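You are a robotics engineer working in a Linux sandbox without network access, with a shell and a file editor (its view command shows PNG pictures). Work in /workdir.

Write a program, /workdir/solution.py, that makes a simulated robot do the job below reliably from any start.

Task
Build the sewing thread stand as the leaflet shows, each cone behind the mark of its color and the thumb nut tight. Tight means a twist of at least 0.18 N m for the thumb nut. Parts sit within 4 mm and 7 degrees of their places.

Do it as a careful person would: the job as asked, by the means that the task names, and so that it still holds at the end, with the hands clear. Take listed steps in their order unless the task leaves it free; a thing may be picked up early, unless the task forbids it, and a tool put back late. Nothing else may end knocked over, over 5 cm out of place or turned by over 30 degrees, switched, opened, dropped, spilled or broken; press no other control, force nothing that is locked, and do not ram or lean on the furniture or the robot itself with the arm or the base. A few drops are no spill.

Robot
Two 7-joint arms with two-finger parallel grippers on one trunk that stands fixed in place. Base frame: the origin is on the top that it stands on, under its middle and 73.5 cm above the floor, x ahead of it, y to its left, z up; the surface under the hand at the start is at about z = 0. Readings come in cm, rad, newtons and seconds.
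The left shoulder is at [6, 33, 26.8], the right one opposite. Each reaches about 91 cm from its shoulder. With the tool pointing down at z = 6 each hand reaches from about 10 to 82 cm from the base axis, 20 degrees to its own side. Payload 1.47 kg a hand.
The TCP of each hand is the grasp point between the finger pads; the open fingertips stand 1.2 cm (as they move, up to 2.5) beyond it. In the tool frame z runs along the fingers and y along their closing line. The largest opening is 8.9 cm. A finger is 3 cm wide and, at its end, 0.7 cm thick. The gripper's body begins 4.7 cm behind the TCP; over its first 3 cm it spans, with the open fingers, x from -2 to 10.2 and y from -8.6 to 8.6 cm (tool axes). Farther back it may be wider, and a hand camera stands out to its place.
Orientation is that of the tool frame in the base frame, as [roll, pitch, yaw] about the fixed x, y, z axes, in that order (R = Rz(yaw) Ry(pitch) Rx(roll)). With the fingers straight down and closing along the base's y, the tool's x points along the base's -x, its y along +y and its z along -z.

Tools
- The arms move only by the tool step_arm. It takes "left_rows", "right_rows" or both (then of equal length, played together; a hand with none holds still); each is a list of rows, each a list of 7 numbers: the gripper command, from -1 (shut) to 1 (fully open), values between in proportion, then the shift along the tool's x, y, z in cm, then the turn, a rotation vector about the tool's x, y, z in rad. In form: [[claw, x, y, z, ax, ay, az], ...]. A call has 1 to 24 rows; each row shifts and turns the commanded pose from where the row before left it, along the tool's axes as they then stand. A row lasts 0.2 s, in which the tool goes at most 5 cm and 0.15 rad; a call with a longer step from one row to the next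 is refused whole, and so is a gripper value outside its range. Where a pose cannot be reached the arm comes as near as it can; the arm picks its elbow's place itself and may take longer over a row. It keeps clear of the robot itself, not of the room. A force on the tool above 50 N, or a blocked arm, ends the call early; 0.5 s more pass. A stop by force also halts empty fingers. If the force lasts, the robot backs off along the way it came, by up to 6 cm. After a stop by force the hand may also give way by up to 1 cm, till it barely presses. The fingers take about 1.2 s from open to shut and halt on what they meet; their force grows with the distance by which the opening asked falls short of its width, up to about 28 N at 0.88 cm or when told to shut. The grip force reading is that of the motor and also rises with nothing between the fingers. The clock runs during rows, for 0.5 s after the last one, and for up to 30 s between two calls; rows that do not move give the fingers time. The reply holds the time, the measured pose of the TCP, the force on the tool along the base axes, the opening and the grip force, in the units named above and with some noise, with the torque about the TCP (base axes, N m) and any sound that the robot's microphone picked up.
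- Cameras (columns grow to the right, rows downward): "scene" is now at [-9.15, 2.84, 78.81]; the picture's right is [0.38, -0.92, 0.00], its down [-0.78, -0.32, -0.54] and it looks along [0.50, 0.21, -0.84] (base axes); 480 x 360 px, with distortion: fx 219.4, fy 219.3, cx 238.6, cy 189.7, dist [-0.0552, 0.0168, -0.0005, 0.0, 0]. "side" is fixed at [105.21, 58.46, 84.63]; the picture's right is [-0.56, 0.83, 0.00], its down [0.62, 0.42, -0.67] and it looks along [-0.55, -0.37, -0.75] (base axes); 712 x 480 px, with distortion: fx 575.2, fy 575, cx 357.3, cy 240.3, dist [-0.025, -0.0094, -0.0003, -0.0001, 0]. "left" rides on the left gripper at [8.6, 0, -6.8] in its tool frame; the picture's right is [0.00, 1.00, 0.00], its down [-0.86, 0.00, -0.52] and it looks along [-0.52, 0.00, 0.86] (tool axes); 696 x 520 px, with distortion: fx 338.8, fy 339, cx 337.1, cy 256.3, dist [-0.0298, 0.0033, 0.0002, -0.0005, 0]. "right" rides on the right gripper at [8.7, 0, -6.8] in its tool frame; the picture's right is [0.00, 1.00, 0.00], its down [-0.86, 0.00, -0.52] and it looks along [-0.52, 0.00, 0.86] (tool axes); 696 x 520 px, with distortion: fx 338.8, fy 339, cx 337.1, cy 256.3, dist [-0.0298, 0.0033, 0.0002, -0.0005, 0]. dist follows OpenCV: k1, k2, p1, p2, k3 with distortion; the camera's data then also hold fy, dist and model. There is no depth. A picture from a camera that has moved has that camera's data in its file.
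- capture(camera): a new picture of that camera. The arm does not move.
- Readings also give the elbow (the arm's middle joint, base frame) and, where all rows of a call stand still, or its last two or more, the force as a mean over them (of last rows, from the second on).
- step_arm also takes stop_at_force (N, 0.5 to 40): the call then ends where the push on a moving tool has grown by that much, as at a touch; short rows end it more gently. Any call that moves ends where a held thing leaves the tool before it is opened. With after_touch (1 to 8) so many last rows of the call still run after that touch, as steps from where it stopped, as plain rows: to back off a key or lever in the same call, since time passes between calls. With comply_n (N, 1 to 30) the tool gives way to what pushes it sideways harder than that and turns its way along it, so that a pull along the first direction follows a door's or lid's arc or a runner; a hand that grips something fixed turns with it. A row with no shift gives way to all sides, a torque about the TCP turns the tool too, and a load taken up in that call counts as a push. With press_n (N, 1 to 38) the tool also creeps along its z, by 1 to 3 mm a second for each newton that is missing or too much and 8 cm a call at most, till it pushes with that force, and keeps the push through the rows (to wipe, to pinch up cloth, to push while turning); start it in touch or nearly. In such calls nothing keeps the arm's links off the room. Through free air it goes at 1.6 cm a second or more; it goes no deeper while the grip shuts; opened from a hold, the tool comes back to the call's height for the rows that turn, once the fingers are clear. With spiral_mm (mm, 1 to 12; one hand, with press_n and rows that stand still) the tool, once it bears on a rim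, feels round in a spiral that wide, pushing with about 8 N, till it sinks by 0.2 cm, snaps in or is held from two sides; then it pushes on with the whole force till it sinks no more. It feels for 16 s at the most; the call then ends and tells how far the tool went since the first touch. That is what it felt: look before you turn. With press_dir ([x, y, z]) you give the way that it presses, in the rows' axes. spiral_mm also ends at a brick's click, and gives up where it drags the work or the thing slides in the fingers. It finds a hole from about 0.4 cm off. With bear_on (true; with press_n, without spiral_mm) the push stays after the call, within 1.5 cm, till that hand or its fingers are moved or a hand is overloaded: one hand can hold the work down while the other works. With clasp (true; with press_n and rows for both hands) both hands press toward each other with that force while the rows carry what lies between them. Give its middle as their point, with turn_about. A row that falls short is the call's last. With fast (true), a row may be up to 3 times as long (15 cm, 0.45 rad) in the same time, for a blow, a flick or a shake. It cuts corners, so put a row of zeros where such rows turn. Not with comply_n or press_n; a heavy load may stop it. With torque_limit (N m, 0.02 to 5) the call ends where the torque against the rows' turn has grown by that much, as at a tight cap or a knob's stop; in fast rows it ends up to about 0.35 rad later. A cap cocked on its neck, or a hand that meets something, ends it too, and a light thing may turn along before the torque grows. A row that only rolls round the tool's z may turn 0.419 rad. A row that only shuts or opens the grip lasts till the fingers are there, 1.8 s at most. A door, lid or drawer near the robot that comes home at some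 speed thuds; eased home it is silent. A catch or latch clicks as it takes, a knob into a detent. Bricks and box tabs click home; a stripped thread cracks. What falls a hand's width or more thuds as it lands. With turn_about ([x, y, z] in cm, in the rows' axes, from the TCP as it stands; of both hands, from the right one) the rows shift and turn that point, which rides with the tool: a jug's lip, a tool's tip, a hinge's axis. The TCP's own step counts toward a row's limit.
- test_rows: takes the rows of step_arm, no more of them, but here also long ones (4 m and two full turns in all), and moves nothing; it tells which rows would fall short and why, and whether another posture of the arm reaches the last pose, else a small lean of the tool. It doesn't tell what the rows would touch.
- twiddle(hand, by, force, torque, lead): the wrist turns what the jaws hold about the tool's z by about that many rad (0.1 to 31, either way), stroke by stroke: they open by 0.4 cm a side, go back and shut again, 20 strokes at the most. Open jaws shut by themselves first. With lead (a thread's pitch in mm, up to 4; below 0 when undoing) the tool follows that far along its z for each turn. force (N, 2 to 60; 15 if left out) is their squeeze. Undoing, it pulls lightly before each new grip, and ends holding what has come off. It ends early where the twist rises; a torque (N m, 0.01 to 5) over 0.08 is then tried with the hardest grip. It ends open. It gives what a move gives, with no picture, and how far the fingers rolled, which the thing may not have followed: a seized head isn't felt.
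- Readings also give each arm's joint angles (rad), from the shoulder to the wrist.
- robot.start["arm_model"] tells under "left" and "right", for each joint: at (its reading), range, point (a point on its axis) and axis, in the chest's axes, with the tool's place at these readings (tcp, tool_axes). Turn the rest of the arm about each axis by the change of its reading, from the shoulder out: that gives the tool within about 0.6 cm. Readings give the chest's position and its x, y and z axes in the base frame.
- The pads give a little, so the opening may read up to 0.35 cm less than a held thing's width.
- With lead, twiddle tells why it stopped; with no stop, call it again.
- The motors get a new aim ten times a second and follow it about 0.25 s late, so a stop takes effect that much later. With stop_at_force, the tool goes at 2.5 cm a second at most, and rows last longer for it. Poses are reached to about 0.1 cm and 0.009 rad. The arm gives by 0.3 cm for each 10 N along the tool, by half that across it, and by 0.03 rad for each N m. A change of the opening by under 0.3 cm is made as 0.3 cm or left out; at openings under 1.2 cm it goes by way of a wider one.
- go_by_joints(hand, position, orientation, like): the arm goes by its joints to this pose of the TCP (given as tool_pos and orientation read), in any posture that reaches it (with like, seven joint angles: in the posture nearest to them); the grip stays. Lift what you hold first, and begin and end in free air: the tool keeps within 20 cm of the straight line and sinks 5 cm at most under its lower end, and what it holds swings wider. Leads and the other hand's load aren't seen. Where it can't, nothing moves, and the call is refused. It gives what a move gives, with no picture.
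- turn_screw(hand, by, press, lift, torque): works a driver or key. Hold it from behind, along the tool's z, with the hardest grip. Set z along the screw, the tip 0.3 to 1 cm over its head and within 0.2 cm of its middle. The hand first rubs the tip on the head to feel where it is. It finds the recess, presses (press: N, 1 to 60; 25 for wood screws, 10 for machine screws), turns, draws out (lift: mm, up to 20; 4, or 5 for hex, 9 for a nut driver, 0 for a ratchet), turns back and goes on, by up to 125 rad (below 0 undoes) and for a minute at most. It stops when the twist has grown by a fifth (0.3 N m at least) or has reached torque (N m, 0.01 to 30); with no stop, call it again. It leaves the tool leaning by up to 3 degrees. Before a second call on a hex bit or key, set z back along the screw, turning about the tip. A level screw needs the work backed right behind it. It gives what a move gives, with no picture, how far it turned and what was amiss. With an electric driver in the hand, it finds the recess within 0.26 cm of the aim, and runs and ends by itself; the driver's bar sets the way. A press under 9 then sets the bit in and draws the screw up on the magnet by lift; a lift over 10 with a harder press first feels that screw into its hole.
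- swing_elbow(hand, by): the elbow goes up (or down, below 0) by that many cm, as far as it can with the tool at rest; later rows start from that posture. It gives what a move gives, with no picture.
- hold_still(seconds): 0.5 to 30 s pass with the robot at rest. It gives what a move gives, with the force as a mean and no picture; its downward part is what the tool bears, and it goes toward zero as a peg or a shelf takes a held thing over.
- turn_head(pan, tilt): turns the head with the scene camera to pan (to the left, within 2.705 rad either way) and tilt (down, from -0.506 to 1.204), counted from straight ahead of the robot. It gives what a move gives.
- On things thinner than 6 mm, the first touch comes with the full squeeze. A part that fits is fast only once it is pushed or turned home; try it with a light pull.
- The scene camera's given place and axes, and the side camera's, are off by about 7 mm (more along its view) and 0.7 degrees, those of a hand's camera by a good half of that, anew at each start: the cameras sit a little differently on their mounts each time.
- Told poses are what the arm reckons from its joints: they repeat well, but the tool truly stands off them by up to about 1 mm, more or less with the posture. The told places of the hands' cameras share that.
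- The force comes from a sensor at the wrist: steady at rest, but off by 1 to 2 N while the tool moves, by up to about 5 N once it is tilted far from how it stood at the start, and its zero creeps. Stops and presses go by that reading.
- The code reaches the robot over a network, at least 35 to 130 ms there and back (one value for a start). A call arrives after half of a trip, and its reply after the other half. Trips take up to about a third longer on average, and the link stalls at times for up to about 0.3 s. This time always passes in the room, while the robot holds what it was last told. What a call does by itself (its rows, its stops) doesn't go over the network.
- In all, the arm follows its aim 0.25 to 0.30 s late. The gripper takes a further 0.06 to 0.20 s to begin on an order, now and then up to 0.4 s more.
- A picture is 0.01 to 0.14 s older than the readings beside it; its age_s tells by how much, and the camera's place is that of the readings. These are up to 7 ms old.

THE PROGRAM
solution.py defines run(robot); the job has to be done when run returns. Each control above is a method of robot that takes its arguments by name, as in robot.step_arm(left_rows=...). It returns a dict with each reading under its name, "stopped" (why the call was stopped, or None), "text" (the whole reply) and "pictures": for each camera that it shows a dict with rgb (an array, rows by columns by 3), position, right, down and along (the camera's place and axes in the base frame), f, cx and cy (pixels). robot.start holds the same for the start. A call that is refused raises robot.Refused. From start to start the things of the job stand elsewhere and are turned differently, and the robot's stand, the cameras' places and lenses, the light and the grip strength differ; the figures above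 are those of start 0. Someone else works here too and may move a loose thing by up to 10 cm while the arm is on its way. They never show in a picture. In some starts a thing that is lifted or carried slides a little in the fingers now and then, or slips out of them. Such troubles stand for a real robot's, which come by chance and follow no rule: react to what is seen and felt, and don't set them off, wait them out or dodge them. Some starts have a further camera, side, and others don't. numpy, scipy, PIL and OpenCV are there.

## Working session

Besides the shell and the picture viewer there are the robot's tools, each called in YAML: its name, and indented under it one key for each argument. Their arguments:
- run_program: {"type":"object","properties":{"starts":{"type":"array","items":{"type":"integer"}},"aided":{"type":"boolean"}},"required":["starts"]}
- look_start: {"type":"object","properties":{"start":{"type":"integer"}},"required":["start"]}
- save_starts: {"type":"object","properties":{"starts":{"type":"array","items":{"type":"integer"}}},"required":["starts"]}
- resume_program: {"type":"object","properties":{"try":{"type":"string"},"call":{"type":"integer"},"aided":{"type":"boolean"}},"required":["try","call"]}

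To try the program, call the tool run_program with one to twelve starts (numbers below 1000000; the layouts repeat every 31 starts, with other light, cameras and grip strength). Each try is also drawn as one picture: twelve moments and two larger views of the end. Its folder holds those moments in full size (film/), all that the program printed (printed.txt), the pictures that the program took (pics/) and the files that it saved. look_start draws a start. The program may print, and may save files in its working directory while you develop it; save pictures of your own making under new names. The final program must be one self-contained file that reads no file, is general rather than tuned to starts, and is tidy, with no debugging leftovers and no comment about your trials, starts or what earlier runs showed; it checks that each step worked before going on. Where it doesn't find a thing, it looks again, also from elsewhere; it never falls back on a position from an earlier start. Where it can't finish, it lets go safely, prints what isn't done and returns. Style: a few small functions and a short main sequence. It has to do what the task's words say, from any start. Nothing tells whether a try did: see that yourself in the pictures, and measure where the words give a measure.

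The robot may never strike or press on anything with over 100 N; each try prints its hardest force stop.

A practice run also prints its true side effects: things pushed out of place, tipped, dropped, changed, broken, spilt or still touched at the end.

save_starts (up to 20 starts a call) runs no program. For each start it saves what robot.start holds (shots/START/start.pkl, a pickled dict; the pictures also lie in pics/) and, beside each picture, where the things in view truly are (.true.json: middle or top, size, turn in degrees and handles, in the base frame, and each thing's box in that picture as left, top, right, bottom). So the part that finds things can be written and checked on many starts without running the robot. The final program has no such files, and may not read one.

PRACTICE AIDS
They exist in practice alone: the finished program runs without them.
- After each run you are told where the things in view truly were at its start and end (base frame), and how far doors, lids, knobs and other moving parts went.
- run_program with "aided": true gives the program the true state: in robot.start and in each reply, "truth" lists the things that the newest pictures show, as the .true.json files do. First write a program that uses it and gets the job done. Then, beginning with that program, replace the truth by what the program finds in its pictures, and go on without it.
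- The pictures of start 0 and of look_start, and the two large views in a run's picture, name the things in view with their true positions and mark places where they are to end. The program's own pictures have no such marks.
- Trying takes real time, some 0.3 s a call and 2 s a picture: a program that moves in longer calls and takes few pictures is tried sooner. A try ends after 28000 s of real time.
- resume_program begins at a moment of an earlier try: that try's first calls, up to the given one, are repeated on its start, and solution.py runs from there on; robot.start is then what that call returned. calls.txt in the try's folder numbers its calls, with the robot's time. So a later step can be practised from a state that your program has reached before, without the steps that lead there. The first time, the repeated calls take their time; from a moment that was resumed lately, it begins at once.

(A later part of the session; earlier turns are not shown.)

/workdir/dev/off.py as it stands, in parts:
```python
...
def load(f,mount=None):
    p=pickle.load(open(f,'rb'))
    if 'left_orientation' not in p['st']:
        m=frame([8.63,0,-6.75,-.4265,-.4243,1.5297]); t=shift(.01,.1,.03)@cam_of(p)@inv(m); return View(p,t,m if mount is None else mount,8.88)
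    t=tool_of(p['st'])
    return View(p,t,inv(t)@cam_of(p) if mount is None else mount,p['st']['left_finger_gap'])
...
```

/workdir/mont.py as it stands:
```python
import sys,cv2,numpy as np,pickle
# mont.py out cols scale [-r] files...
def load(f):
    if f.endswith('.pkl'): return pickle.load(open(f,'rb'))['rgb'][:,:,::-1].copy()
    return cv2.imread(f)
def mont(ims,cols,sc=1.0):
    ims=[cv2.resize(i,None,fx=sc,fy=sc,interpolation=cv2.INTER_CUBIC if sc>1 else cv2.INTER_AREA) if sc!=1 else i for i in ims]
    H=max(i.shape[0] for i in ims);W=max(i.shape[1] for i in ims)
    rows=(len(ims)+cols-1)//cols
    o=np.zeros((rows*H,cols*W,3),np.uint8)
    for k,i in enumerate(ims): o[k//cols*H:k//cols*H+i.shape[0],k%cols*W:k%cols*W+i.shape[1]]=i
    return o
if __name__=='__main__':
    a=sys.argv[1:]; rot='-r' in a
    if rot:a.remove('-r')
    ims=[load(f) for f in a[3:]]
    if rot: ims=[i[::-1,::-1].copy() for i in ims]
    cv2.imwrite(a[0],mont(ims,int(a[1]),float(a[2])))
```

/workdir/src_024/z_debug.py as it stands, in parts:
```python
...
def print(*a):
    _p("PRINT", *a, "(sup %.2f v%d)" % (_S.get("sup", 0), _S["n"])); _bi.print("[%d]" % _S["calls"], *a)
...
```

```bash
cd /workdir && ls runs/026_start146/pics/*left.png | sed -n 70,105p | xargs -n1 basename | tr '\n' ' '; python - <<'E'
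import re
L=[l.split() for l in open('runs/026_start146/calls.txt')]
caps=[(int(l[0]),l[1]) for l in L if l[-1]=='capture' or 'capture' in l]
print([(i+1,c) for i,c in enumerate(caps) if 370<c[0]<560])
E
cat runs/026_start146/pics/080_left.json | head -c 900; sed -n 1165,1470p solution.py
```

```text
1197_left.png 1200_left.png 1206_left.png 1209_left.png 1216_left.png 1226_left.png 1230_left.png 1233_left.png 1243_left.png 1246_left.png 1249_left.png 1252_left.png 1255_left.png 129_left.png 135_left.png 139_left.png 146_left.png 152_left.png 158_left.png 164_left.png 172_left.png 179_left.png 182_left.png 190_left.png 202_left.png 209_left.png 212_left.png 218_left.png 232_left.png 238_left.png 241_left.png 251_left.png 264_left.png 271_left.png 274_left.png 280_left.png [(71, (374, '725.5')), (72, (385, '748.1')), (73, (391, '756.6')), (74, (394, '762.8')), (75, (401, '775.7')), (76, (410, '788.9')), (77, (418, '801.1')), (78, (423, '817.7')), (79, (426, '823.7')), (80, (433, '837.2')), (81, (441, '848.7')), (82, (446, '854.7')), (83, (453, '862.4')), (84, (460, '870.1')), (85, (467, '877.7')), (86, (472, '883.5')), (87, (477, '889.4')), (88, (484, '897.5')), (89, (490, '903.8')), (90, (497, '911.1')), (91, (502, '916.5')), (92, (507, '922.3')), (93, (512, '927.4')), (94, (519, '934.1')), (95, (526, '941.1')), (96, (531, '946.9')), (97, (536, '952.7')), (98, (541, '958.6')), (99, (548, '966.2')), (100, (555, '981.9')), (101, (558, '985.0'))]
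        view.mount = mount
    if np.mean([support(FOOT, pose, [view]) > 0.5 for view, _ in sights]) < 0.7:
        raise Setback("the views of the foot do not agree")
    bench.arm.mount, bench.foot = mount, Thing("foot", FOOT, pose)


def follow_foot(bench, views):
    """Correct the foot's pose, if it is still about where it was."""
    others = bench.around(bench.foot)
    pose = locate(FOOT, views, bench.foot.pose, (0.25, 0.25, 0.04, 0.002, 0.002, 0.015), others)
    found = support(FOOT, pose, views, others) > 0.35
    if found:
        bench.move_foot(pose)
    return found


def find_furniture(bench, views):
    """The leaflet and the parts board."""
    for name in ("leaflet", "board"):
        found = find(name, 1, views, [])
        if not found and not getattr(bench, name):
            raise Setback(f"the {name} was not found")
        setattr(bench, name, found[0] if found else getattr(bench, name))


def find_parts(bench, views):
    """The missing parts that stand as usual."""
    for name in filter(bench.missing, COUNTS):
        bench.loose += find(name, bench.missing(name), views, bench.things)


def colour_cones(bench, views):
    thread = np.vstack([rod(1.5, 1.3, 2.0, 5.0).outline(height, 0.4)[0] for height in (0, 0.5, 1)])
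    samples = {cone: colours_at(views, cone.pose, thread, bench.around(cone))
               for cone in bench.parts if cone.name == "cone" and cone is not bench.arm.held}
    seen = {cone: rgb for cone, rgb in samples.items() if len(rgb)}
    for cone, colour in zip(seen, name_colours(list(seen.values()))):
        cone.colour = colour


def hunt(bench, name, views):
    """Look for a part that has fallen or been moved, and check likely places from close by."""
    def unexplained(some_views):
        cups = Thing("cups", CUPS, bench.board.pose)
        return [view.unexplained([cups, *bench.parts], bench.bare_views) for view in some_views]

    search, known, news = SEARCHES[name], bench.things, unexplained(views)
    guesses = standing_poses(search, views, known)[:6]
    guesses += sweep(search, news, busy_spots(search, news), search.fallen)[:12]
    for hint in pick(fit_fallen(name, views, news, guesses, known), 3, 0.15):
        close = views_round(bench, middle(hint), 25, 3)
        news, spots = unexplained(close), grid(search)
        guesses = sweep(search, news, spots[norm((spots - middle(hint))[:, :2], axis=1) < 3], search.fallen, 0.7)
        fits = fit_fallen(name, close, news, [hint.pose, *guesses[:16]], known)
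        fits += fit_fallen(name, close, news, 4 * [best.pose for best in pick(fits, 1, 0.3)], known)
        found = pick(fits, 1, 0.45)
        if found:
            return found
    return []


def hunt_missing(bench, views):
    for name in bench.missing_names():
        bench.loose += hunt(bench, name, views)
    colour_cones(bench, views)


def get_ready(bench):
    """Calibrate the camera on the foot and list what is on the bench; gives the marks' colours."""
    park(bench.other_arm)
    bench.arm.grip(FULL_GAP)
    views = overview(bench, 2 if bench.foot else 0)
    bench.loose = []
    calibrate_on_foot(bench, views, first_sight_of_foot(views))
    find_furniture(bench, views)
    find_parts(bench, views)
    if bench.missing_names():
        views += overview(bench, 8)
        find_parts(bench, views)
    colour_cones(bench, views)
    more = views + views_of_foot(bench, 21, 6)
    calibrate_on_foot(bench, more, bench.foot.pose)
    for thing in bench.loose:
        slack = np.divide(SEARCHES[thing.name].slack, 2)
        thing.pose = locate(thing.shape, more, thing.pose, slack, bench.around(thing))
    for view in views:
        view.contrast[view.covered_by(bench.loose)] = 0
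    bench.bare_views = views
    spots = [np.array([[x + dx, MARK_Y, PLATE_TOP] for dx in (-0.7, 0, 0.7)]) for x in BOSSES]
    return name_colours([colours_at(more, bench.foot.pose, points) for points in spots])


# ------------------------------------------------------ taking and putting

STANDING, LYING, ANY_WAY = 45, 135, 180    # tilts at which a part is set aside


def go_to(bench, pose):
    bench.arm.approach = pose
    travel(bench.arm, plan_route(bench.arm, pose, bench.around(bench.arm.held)))


def sight(bench, views, thing, slack):
    """See from close views that a thing is still there, and correct its pose."""
    search, others = SEARCHES[thing.name], bench.around(thing)
    if not is_in_sight(thing.shape, thing.pose, views, others):
        return
    pose = locate(thing.shape, views, thing.pose, np.array(slack) * np.sign(search.slack), others)
    if support(thing.shape, pose, views, others) < 0.8 * search.least:
        raise Lost(f"the {thing.name} is not where it was", thing)
    thing.pose = pose


def levelled(pose):
    """A bar's pose without a slight roll, which pictures show poorly and which it cannot have at rest."""
    roll = np.degrees(np.arctan(pose[2, 1] / pose[2, 2]))
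    return pose @ turn(x=-roll) if abs(roll) < 7 else pose


def reach_for(bench, thing, grasp, opening):
    """Bring the open fingers round a thing, looking at it before and on arrival."""
    arm = bench.arm
    arm.grip(opening)
    go_to(bench, backed_off(thing.pose @ grasp))
    sight(bench, [arm.look()], thing, (0.22, 0.22, 0.12, 0.02, 0.02, 0.02))
    if thing.name == "guide":
        thing.pose = levelled(thing.pose)
    goal = thing.pose @ grasp
    arm.slide(goal, pace=0.5, force=8)
    if norm((arm.pose - goal)[:3, 3]) > 0.4:
        raise Setback(f"the hand did not get to the {thing.name}")
    sight(bench, [arm.look()], thing, (0.12, 0.12, 0.08, 0.01, 0.01, 0.02))


def take(bench, thing, plan):
    arm, grip = bench.arm, plan.grip
    reach_for(bench, thing, plan.heading @ plan.grasp, plan.opening)
    thing.pose = thing.pose @ plan.heading
    bench.forget(thing)
    bench.loose.append(thing)
    bench.grip, bench.taken_from = grip, thing.pose
    if grip.bite is not None and grip.bite < 0.3:
        arm.slide(arm.pose @ shift(z=0.35), pace=0.1, force=3)
    arm.grip(0)
    closed = arm.gap
    if abs(closed - grip.width) > 0.45:
        raise Setback(f"the fingers did not close on the {thing.name}")
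    arm.hold(thing, between_pads(inv(arm.pose) @ thing.pose, inv(plan.grasp)))
    lift_clear(bench)
    bench.lifted_to = arm.pose
    if arm.gap < closed - 0.2:
        put_back(bench)
        raise Setback(f"the {thing.name} slid in the fingers as it was lifted")


def between_pads(seen, planned):
    """Flat pads keep of a part's offset from the planned grasp only what lies in their plane."""
    return frame(step_of(seen @ inv(planned)) * [1, 0, 1, 0, 1, 0]) @ planned


def lift_clear(bench):
    """Lift the held part straight up till it is clear of everything."""
    arm, thing = bench.arm, bench.arm.held
    for rise in np.arange(0.0, 12.0):
        if np.isfinite(crowding(apply(shift(z=rise) @ thing.pose, thing.shape.skin), 1.0, bench.around(thing))):
            break
    if arm.slide(shift(z=rise + 0.5) @ arm.pose, pace=0.6, force=15):
        let_go(arm)
        raise Setback(f"the {thing.name} did not come up")


def check_grip(bench, view):
    """Measure how the part now sits in the fingers; its weight may have drawn it down or turned it."""
    arm, thing = bench.arm, bench.arm.held
    others, across = bench.around(thing), arm.pose[:3, 1]
    pads = pose_from((arm.pose @ shift(z=fingertip(arm.gap) - 0.8))[:3, 3],
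                     [np.cross(across, [0, 0, 1]), across, [0, 0, 1]])
    guesses = [(0.0, (0.04, 0.02, 0.04, 0.004, 0.008, 0.004), 0.0),
               (0.0, (0.05, 0.03, 0.2, 0.005, 0.05, 0.005), 0.08),
               *[(drop, (0.06 + 0.1 * drop, 0.03, 0.3, 0.005, 0.15, 0.005), 0.16 + 0.03 * drop)
                 for drop in (0.0, 0.5, 1.0, 1.5, 2.0, 2.5)]]
    fits = []
    for drop, slack, doubt in guesses:
        pose = locate(thing.shape, [view], shift(z=-drop) @ thing.pose, slack, others, pads)
        fits.append((support(thing.shape, pose, [view], others) - doubt, pose))
    quality, pose = max(fits, key=lambda fit: fit[0])
    if quality < 0.7 * SEARCHES[thing.name].least:
        raise Setback(f"the {thing.name} is not seen in the hand")
    arm.hold(thing, inv(arm.pose) @ pose)


def centre_on(arm, pose):
    """Bring the held part to a pose, its underside as exactly as the arm can."""
    if arm.slide(pose @ inv(arm.in_hand), pace=0.5, force=6):
        raise Setback(f"the {arm.held.name} bumped into something")
    for _ in range(2):
        error = (pose - arm.held.pose)[:2, 3]
        if norm(error) < 0.05:
            break
        arm.slide(shift(*0.7 * error) @ arm.pose)


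def height_over(arm, pose):
    return (arm.held.pose - pose)[2, 3]


def lower_to(arm, pose, pace, force):
    """Lower the held part till it touches; tells how far it stays above `pose`."""
    arm.slide(shift(*(pose - arm.held.pose)[:3, 3] - [0, 0, 0.35]) @ arm.pose, pace, force)
    return height_over(arm, pose)


def let_go(arm):
    """Open the fingers and draw the hand back."""
    arm.held = None
    arm.grip(arm.gap + 1.4)
    if arm.slide(backed_off(arm.pose), pace=0.5, force=10):
        raise Setback("the hand caught on something")


def hover_by(bench, goal):
    """Carry the held part to beside its goal; gives the pose to put it there in."""
    arm, thing = bench.arm, bench.arm.held
    plan, _ = plan_put(arm, thing, bench.grip, inv(arm.in_hand), goal, bench.around(thing), leeway=0.2)
    if plan is None:
        raise NoWay(f"no way to put the {thing.name} down")
    place, hover = plan
    go_to(bench, hover)
    return place


def set_down(bench, goal):
    arm = bench.arm
    place = hover_by(bench, goal)
    arm.slide(shift(z=goal.depth + 2.0) @ place @ inv(arm.in_hand), pace=0.5, force=6)
    lower_to(arm, shift(z=-0.4) @ place, 0.25, 4)
    let_go(arm)


def put_back(bench):
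    """Put the held part down again as it was picked up."""
    if apart(bench.arm.pose, bench.lifted_to, 20) > 1.0:
        go_to(bench, bench.lifted_to)
    lower_to(bench.arm, bench.taken_from, 0.25, 4)
    let_go(bench.arm)


def free_spots(bench, thing, away_from):
    """Three places on the board for a thing: roomy, near it and away from another thing."""
    spots = [bench.board.pose @ shift(x, y, BOARD_TOP) for x in range(-30, 31, 3) for y in range(-8, 9, 2)]
    points = np.array([spot[:3, 3] for spot in spots])
    room = np.min([other.shape.distance(apply(inv(other.pose), points + [0, 0, 3 if other is bench.board else 0.7]))
                   * (2 if other is bench.board else 1) for other in bench.around(thing) if other.name != "table"], 0)
    merit = room.clip(None, 8) + 0.3 * norm(points - middle(away_from), axis=1).clip(None, 14) \
        - 0.05 * norm(points - middle(thing), axis=1)
    return [spots[k] for k in np.argsort(-merit)[:7:3]]


def aside(bench, thing, away_from, most_tilt, slants=STRAIGHT):
    """The goal of setting a thing down on a free spot, tilted by `most_tilt` degrees at the most."""
    spots = free_spots(bench, thing, away_from)

    def places(grip):
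        tilts = [tilt @ inv(grip.base) for tilt in grip.tilts]
        rests = [resting(thing.shape, tilt) for tilt in tilts if tilt_between(tilt, np.eye(4)) <= most_tilt]
        return [spot @ shift(z=0.4) @ yaw @ rest for spot in spots for yaw in ROUND[::2] for rest in rests]

    return Goal(places, 0.0, slants)


def set_aside(bench, thing, away_from, slants=STRAIGHT):
    """Move a thing to a free spot, standing if that can be; tells whether there was a way."""
    for goal in (aside(bench, thing, away_from, tilt, slants) for tilt in (STANDING, LYING, ANY_WAY)):
        plan = plan_carry(bench.arm, thing, goal, bench.things)
        if plan:
            take(bench, thing, plan)
            set_down(bench, goal)
            return True
    return False


def put_away(bench):
    """Get the held part out of the hand: onto a free spot, or else back where it came from."""
    for tilt in (STANDING, LYING, ANY_WAY):
        with suppress(NoWay):
            return set_down(bench, aside(bench, bench.arm.held, bench.arm.held, tilt))
    return put_back(bench)


# -------------------------------------------------------------------- steps

THREAD_PITCH, TIGHT = 1.25, 0.25
PATIENCE = 10    # setbacks at one step
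HOPS = [np.zeros(6)] * 2 + [np.array([r * np.sin(a), r * np.cos(a), 0, 0, 0, 0.025 * np.sin(3 * a)])
                            for r, n in ((0.13, 5), (0.24, 5), (0.18, 7)) for a in np.arange(n) * 2.5 + 5 * r]


@dataclass(eq=False)
class Step:
    """A part of the stand and its place on the foot, or on the part of an earlier step."""
    name: str
    place: np.ndarray
    onto: "Step" = None
    colour: str = ""

    def __str__(self):cat: runs/026_start146/pics/080_left.json: No such file or directory
```

```bash
cd /workdir && python - <<'E'
import glob,re,cv2,json,numpy as np
from mont import mont
P=sorted(glob.glob('runs/026_start146/pics/*left.png'),key=lambda p:int(p.split('/')[-1].split('_')[0]))
print(len(P)); print([p.split('/')[-1][:-9] for p in P[72:103]])
print(open(P[80].replace('.png','.json')).read()[:700])
ims=[]
for k in (75,76,77,79,80,81,82,83,85,88,92,96,98,99,100,101):
    im=cv2.imread(P[k])
    im=im[150:520,150:530] if k<100 else cv2.resize(im,(380,284))
    im=im.copy(); cv2.putText(im,str(k),(4,22),0,0.8,(255,255,255),2); ims.append(im)
cv2.imwrite('pics/n146.png',mont(ims,4,0.85))
E
```

```text
244
['430', '436', '439', '446', '456', '464', '469', '472', '480', '488', '493', '500', '507', '515', '520', '525', '532', '538', '545', '550', '556', '561', '568', '575', '580', '585', '590', '597', '605', '608', '611']
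{"position": [53.58, 6.14, 33.26], "right": [-0.9654, 0.2606, 0.0071], "down": [0.2607, 0.9651, 0.0231], "along": [-0.0009, 0.0242, -0.9997], "f": 338.8, "cx": 337.1, "cy": 256.3, "fy": 339.0, "dist": [-0.0298, 0.0033, 0.0002, -0.0005, 0], "model": "radial", "age_s": 0.033}
```

View /workdir/pics/n146.png

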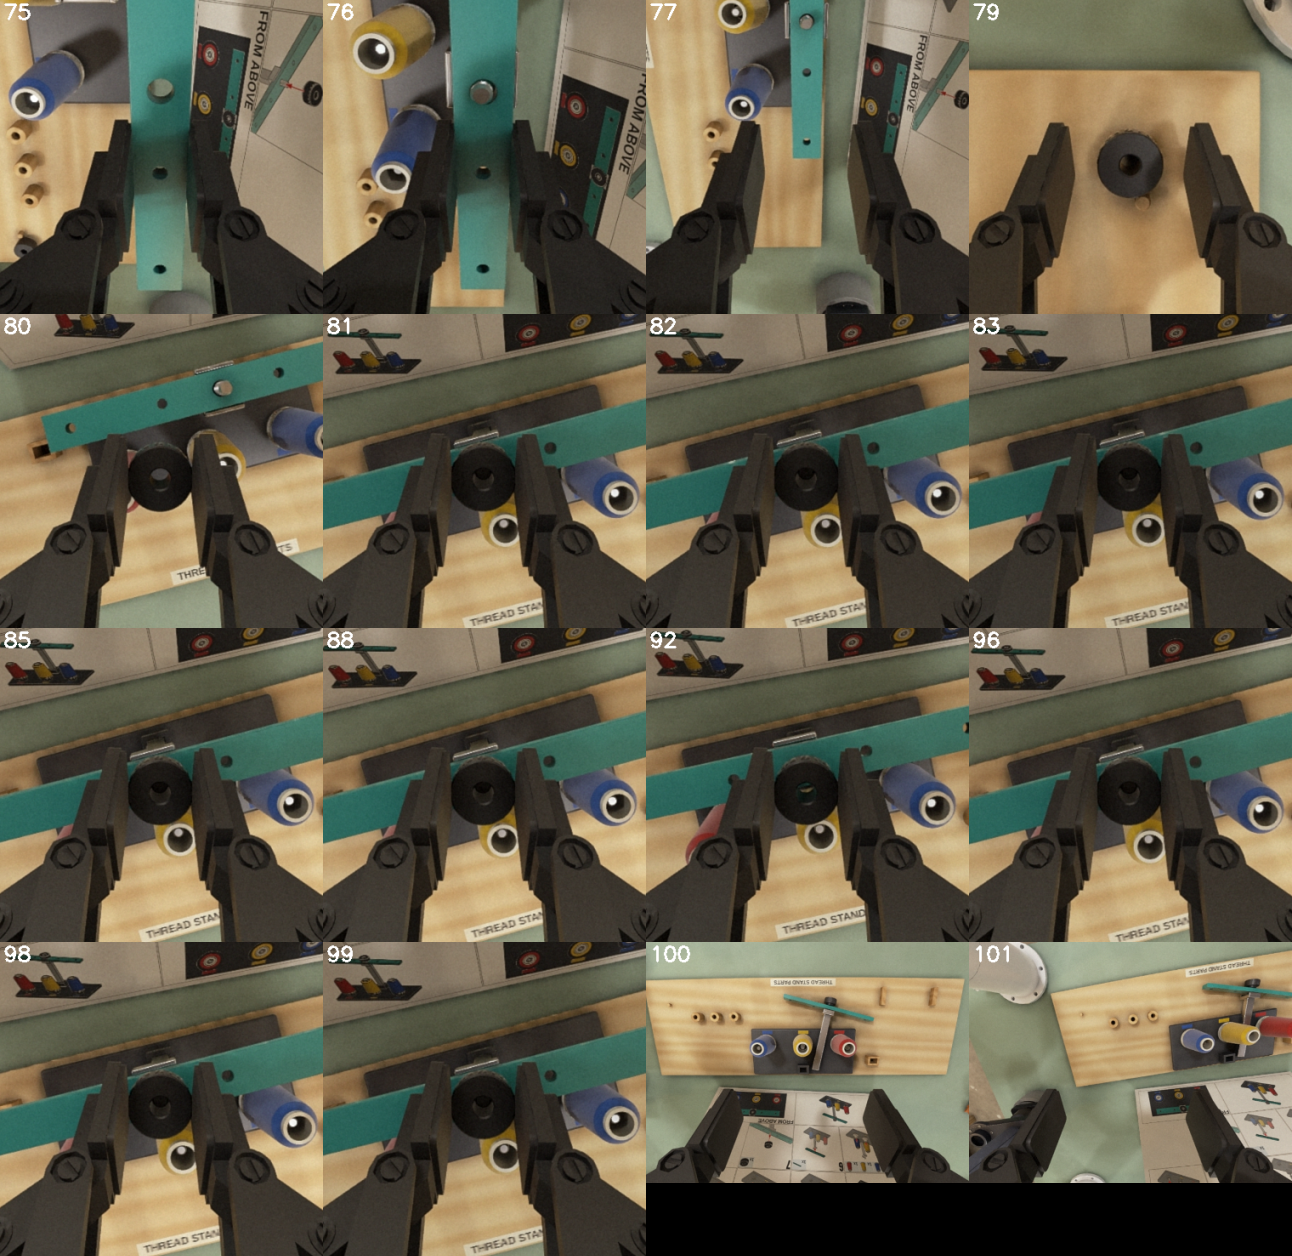

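```bash
cd /workdir && cat build.sh && ls src && wc -l src/* && cat src/*debug* 2>/dev/null | head -150; python - <<'E'
import glob,json
P=sorted(glob.glob('runs/026_start146/pics/*left.json'),key=lambda p:int(p.split('/')[-1].split('_')[0]))
for k in range(77,100):
    j=json.load(open(P[k])); print(k,j['position'],j['along'])
E
```

```text
#!/bin/sh
cd /workdir
if [ "$1" = final ]; then cat src/[a-y]_*.py > solution.py; else cat src/[a-z]_*.py | sed "s/^#DROPS/_DROP = dict($1)/" > solution.py; fi
python -c "import ast;ast.parse(open('solution.py').read())" && wc -l solution.py
a_geometry.py
b_kit.py
c_vision.py
d_search.py
e_arm.py
f_plan.py
g_bench.py
h_handle.py
i_steps.py
z_debug.py
  203 src/a_geometry.py
  141 src/b_kit.py
  176 src/c_vision.py
  194 src/d_search.py
  146 src/e_arm.py
  194 src/f_plan.py
  202 src/g_bench.py
  197 src/h_handle.py
  319 src/i_steps.py
  114 src/z_debug.py
 1886 total


# ======== debug layer (dev builds only)
import pickle as _pk, time as _tm, builtins as _bi, traceback as _tb, re as _re
np.set_printoptions(precision=2, suppress=True, linewidth=200)
_log = open("log.txt", "w"); _S = {"n": 0, "truth": [], "calls": 0, "bench": None, "short": []}
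def _p(*a):
    b = _S["bench"]; _bi.print("[%d %.0fs]" % (_S["calls"], b.arm.state["time_s"] if b else 0), *a, file=_log, flush=True)
def print(*a):
    _p("PRINT", *a, "(sup %.2f v%d)" % (_S.get("sup", 0), _S["n"])); _bi.print("[%d]" % _S["calls"], *a)
class _Rob:
    def __init__(s, r): s.r = r; s.start = r.start; s.Refused = r.Refused
    def __getattr__(s, k):
        def f(**kw):
            _S["calls"] += 1
            o = getattr(s.r, k)(**kw)
            if "truth" in o and k == "capture": _S["truth"] = o["truth"]
            ex = [l for l in o["text"].split("\n") if not _re.match(r"(time_s|left_|right_|chest|head|left joints|right joints)", l) and l.strip() and k != "capture" and not l.startswith("truth")]
            if o.get("stopped") or k == "twiddle" or any("sound" in l or "heard" in l for l in ex): _p("   ", k, "F", o.get("left_ft_force"), "gap", o.get("left_finger_gap"), "|".join(ex)[:400])
            return o
        return f
def _true(t):
    key = {"cone": "mini", "board": "parts board"}.get(t.name, t.name); c = middle(t)
    if t.name == "foot": c = (t.pose @ shift(0, -2.07, 1.8))[:3, 3]
    T = [x for x in _S["truth"] if key in x["name"]]
    if not T: return ""
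    x = min(T, key=lambda x: norm(c - x["centre"])); return "err(mm) %s tilt %.1f/%s" % (((c - x["centre"]) * 10).round(1), tilt_between(t.pose, np.eye(4)), x["tilt"])
_look = Arm.look
def _l(self):
    cap = {}
    global View
    V0 = View
    def V(p, *a): cap["p"] = p; return V0(p, *a)
    View = V
    try: v = _look(self)
    finally: View = V0
    _S["n"] += 1; v.n = _S["n"]; p = dict(cap["p"]); p["rgb"] = cv2.imencode(".png", p["rgb"])[1]
    b = _S["bench"]
    _pk.dump(dict(p=p, tool=v.tool, mount=v.mount, gap=self.gap, truth=_S["truth"], held=self.held and b.things.index(self.held), things=[(t.name, t.pose, t.colour) for t in b.things]), open("v%03d.pkl" % v.n, "wb"))
    return v
Arm.look = _l
def _wrap(name, after=None, before=None):
    f = globals()[name]
    def g(*a, **k):
        if before: before(*a, **k)
        t0 = _tm.process_time(); r = f(*a, **k)
        if after: after(r, *a, **k)
        if _tm.process_time() - t0 > 15 and name in ("find", "plan_carry", "hunt"): _p("slow", name, _tm.process_time() - t0)
        return r
    globals()[name] = g
_sup = support
def support(*a, **k):
    _S["sup"] = _sup(*a, **k); return _S["sup"]
def _b(bench, view, thing, *a): _S["was"] = thing.pose
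_wrap("check_place", lambda r, bench, step, views: _p("  place", step, [(middle(t).round(1).tolist(), _true(t)) for t in r]))
_wrap("sight", lambda r, bench, views, thing, *a: _p("  sight v%d" % views[0].n, thing.name, "sup %.2f" % _S["sup"], "moved", step_of(inv(_S["was"]) @ thing.pose) * [10, 10, 10, 57, 57, 57], _true(thing)), _b)
_wrap("follow_foot", lambda r, bench, views: _p("  foot v%d" % views[0].n, r, "sup %.2f" % _S["sup"], "moved", step_of(inv(_S["was"]) @ bench.foot.pose) * [10, 10, 10, 57, 57, 57], _true(bench.foot)), lambda bench, views: _S.update(was=bench.foot.pose))
_wrap("find", lambda r, name, count, views, known, *a: _p("  find", name, count, [(t.pose[:3, 3].round(1).tolist(), round(tilt_between(t.pose, np.eye(4))), round(_sup(t.shape, t.pose, views, known), 2)) for t in r]))
_wrap("calibrate_on_foot", lambda r, bench, views, g: _p("  calib", step_of(bench.arm.mount).round(3).tolist(), _true(bench.foot), np.array([_sup(FOOT, bench.foot.pose, [v]) for v in views])))
_wrap("lower_to", lambda r, arm, *a: _p("  lower %.2f" % r, "F", arm.state[arm.side + "_ft_force"], "gap", arm.gap))
_wrap("centre_on", lambda r, arm, pose: _p("  centre", (pose - arm.held.pose)[:3, 3] * 10, _S["calls"] - _S["c0"]), lambda arm, pose: _S.update(c0=_S["calls"]))
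_wrap("take", lambda r, bench, *a: _p("  taken gap", bench.arm.gap), lambda bench, t, p: _p("TAKE left", t.name, t.colour, t.pose[:3, 3], "grip %d open %.1f hand %.0f tilt %.0f lean %.0f head %.0f" % ([g is p.grip for g in KINDS[t.name].grips].index(True), p.opening, 180 - tilt_between(t.pose @ p.heading @ p.grasp, np.eye(4)), tilt_between(t.pose, np.eye(4)), np.degrees(np.arctan2(p.grasp[2, 0], -p.grasp[2, 2])), np.degrees(np.arctan2(*(t.pose @ p.heading @ p.grasp)[[1, 0], 0])))))
_wrap("hover_by", lambda r, bench, goal: _p("PUT", bench.arm.held.name, r[:3, 3], "tilt %.0f hand %.0f" % (tilt_between(r, np.eye(4)), 180 - tilt_between(bench.arm.pose, np.eye(4)))))
_wrap("hunt", lambda r, bench, name, views: _p("HUNT", name, "v%d" % views[0].n, [(middle(t).round(1).tolist(), _true(t)) for t in r]))
def _ff(r, name, views, *a):
    _p("   fallen", name, "v%d" % views[0].n, [(middle(t).round(1).tolist(), round(tilt_between(t.pose, np.eye(4))), round(float(q), 2)) for t, q in sorted(r, key=lambda f: -f[1])[:4]])
_wrap("fit_fallen", _ff)
_wrap("check_loose", lambda r, bench, views: _p("  loose v%d" % views[0].n, " ".join("%s%s" % (t.name[0], middle(t).round().astype(int).tolist()) for t in bench.loose), "missing", [n for n in COUNTS if bench.missing(n)]))
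_wrap("plan_carry", lambda r, arm, t, goal, o: r is None and _p("   no plan", t.name, middle(t), "depth", goal.depth))
_wrap("check_grip", lambda r, bench, view: _p("  grip v%d" % view.n, "sup %.2f" % _sup(bench.arm.held.shape, bench.arm.held.pose, [view], bench.around(bench.arm.held)), "moved", step_of(inv(_S["was"]) @ bench.arm.held.pose) * [10, 10, 10, 57, 57, 57], _true(bench.arm.held)), lambda bench, view: _S.update(was=bench.arm.held.pose))
_wrap("is_gone", lambda r, bench, step, views: r and _p("  GONE", step, _S["sup"]))
_ca = Arm.carry
def _c(self, start, joints):
    _ca(self, start, joints); e = step_of(inv(self.pose) @ self.forward(joints)[0])
    if norm(e[:3]) > .6 or np.abs(self.joints - joints).max() > .8: _p("   carry off", e, self.joints - joints, self.forward(self.joints)[1][3] - self.forward(joints)[1][3])
Arm.carry = _c
_sw = Arm.swing
def _s(self, pose, joints):
    try: _sw(self, pose, joints)
    except Setback as e: _p("   swing failed", pose[:3, 3], joints, e); raise
    e = step_of(inv(self.pose) @ pose)
    if norm(e[:3]) > .3 or np.abs(self.joints - joints).max() > .25: _p("   swing off", e, self.joints - joints)
Arm.swing = _s
_DROP = {}
#DROPS
_R = {"rows": None, "n": {}}
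_lc = lift_clear
def lift_clear(bench):
    name = bench.arm.held.name; rng = _R.setdefault("rng", np.random.default_rng(int(abs(bench.arm.robot.start["pictures"]["left"]["rgb"].astype(int).sum())) + _DROP.get("seed", 0)))
    _R["rows"] = None
    p, most = _DROP.get(name, (0, 0))
    if _R["n"].get(name, 0) < most and rng.random() < p: _R["rows"] = int(rng.integers(3, 36))
    return _lc(bench)
_fo = Arm.follow
def _f(self, poses, force=None):
    if not self.held or _R["rows"] is None: return _fo(self, poses, force)
    k = _R["rows"]
    if k >= len(poses): _R["rows"] -= len(poses); return _fo(self, poses, force)
    _R["rows"] = None; name = self.held.name; _R["n"][name] = _R["n"].get(name, 0) + 1
    if k > 20: _fo(self, poses[:k - 5], force); poses = poses[k - 5:]; k = 5
    poses = poses[:k + 2]; claws = [-1.0] * k + [float(min(1, 2 * (self.gap + 0.9) / FULL_GAP - 1))] * 2
    rows = [[c, *step_of(inv(a) @ b).tolist()] for c, a, b in zip(claws, [self.pose, *poses], poses)]
    self.order("step_arm", left_rows=rows + [[claws[-1], 0, 0, 0, 0, 0, 0]] * 2)
    _bi.print("[%d] TEST DROP" % _S["calls"], name, self.held.pose[:3, 3].round(0)); _p("TEST DROP", name, self.held.pose[:3, 3])
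    th = self.held; self.grip(0); self.held = None; raise Lost("test drop", th)
Arm.follow = _f
_B = Bench.__init__
def _bi_(self, robot): _B(self, robot); _S["bench"] = self
Bench.__init__ = _bi_
_run = run
def run(robot):
    try: _run(_Rob(robot))
    except Exception: _p(_tb.format_exc()); _bi.print(_tb.format_exc()[-600:])
    import resource; _p("END cpu %.0f" % _tm.process_time(), "mem", resource.getrusage(0).ru_maxrss // 1024)
77 [52.69, 6.89, 35.73] [-0.3525, -0.0039, -0.9358]
78 [15.9, 21.02, 23.59] [0.003, 0.0273, -0.9996]
79 [12.69, 21.09, 14.61] [0.0029, 0.0279, -0.9996]
80 [53.58, 6.14, 33.26] [-0.0009, 0.0242, -0.9997]
81 [49.06, 3.32, 31.46] [0.005, 0.0186, -0.9998]
82 [48.98, 3.35, 31.39] [0.0058, 0.0185, -0.9998]
83 [49.0, 3.41, 31.37] [0.0061, 0.0181, -0.9998]
84 [48.84, 3.54, 31.43] [0.0014, 0.0188, -0.9998]
85 [49.02, 3.78, 31.38] [-0.0013, 0.0183, -0.9998]
86 [48.76, 3.67, 31.36] [0.006, 0.0209, -0.9997]
87 [48.83, 3.92, 31.44] [0.007, 0.013, -0.9999]
88 [48.84, 3.56, 31.47] [0.0039, 0.0227, -0.9997]
89 [48.59, 3.85, 31.48] [0.0051, 0.0188, -0.9998]
90 [49.13, 3.83, 31.48] [-0.0043, 0.019, -0.9998]
91 [48.8, 3.77, 31.5] [0.0094, 0.0143, -0.9998]
92 [49.11, 3.93, 31.47] [-0.0007, 0.0221, -0.9997]
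93 [48.84, 3.63, 31.9] [0.0116, 0.0214, -0.9997]
94 [48.71, 3.94, 31.91] [0.0023, 0.0179, -0.9998]
95 [48.96, 3.82, 31.89] [0.0024, 0.018, -0.9998]
96 [48.91, 3.22, 31.45] [0.002, 0.0185, -0.9998]
97 [49.25, 3.48, 31.37] [-0.0018, 0.0177, -0.9998]
98 [49.36, 3.29, 31.44] [0.0028, 0.0211, -0.9998]
99 [48.99, 3.63, 31.46] [0.0105, 0.0129, -0.9998]
```

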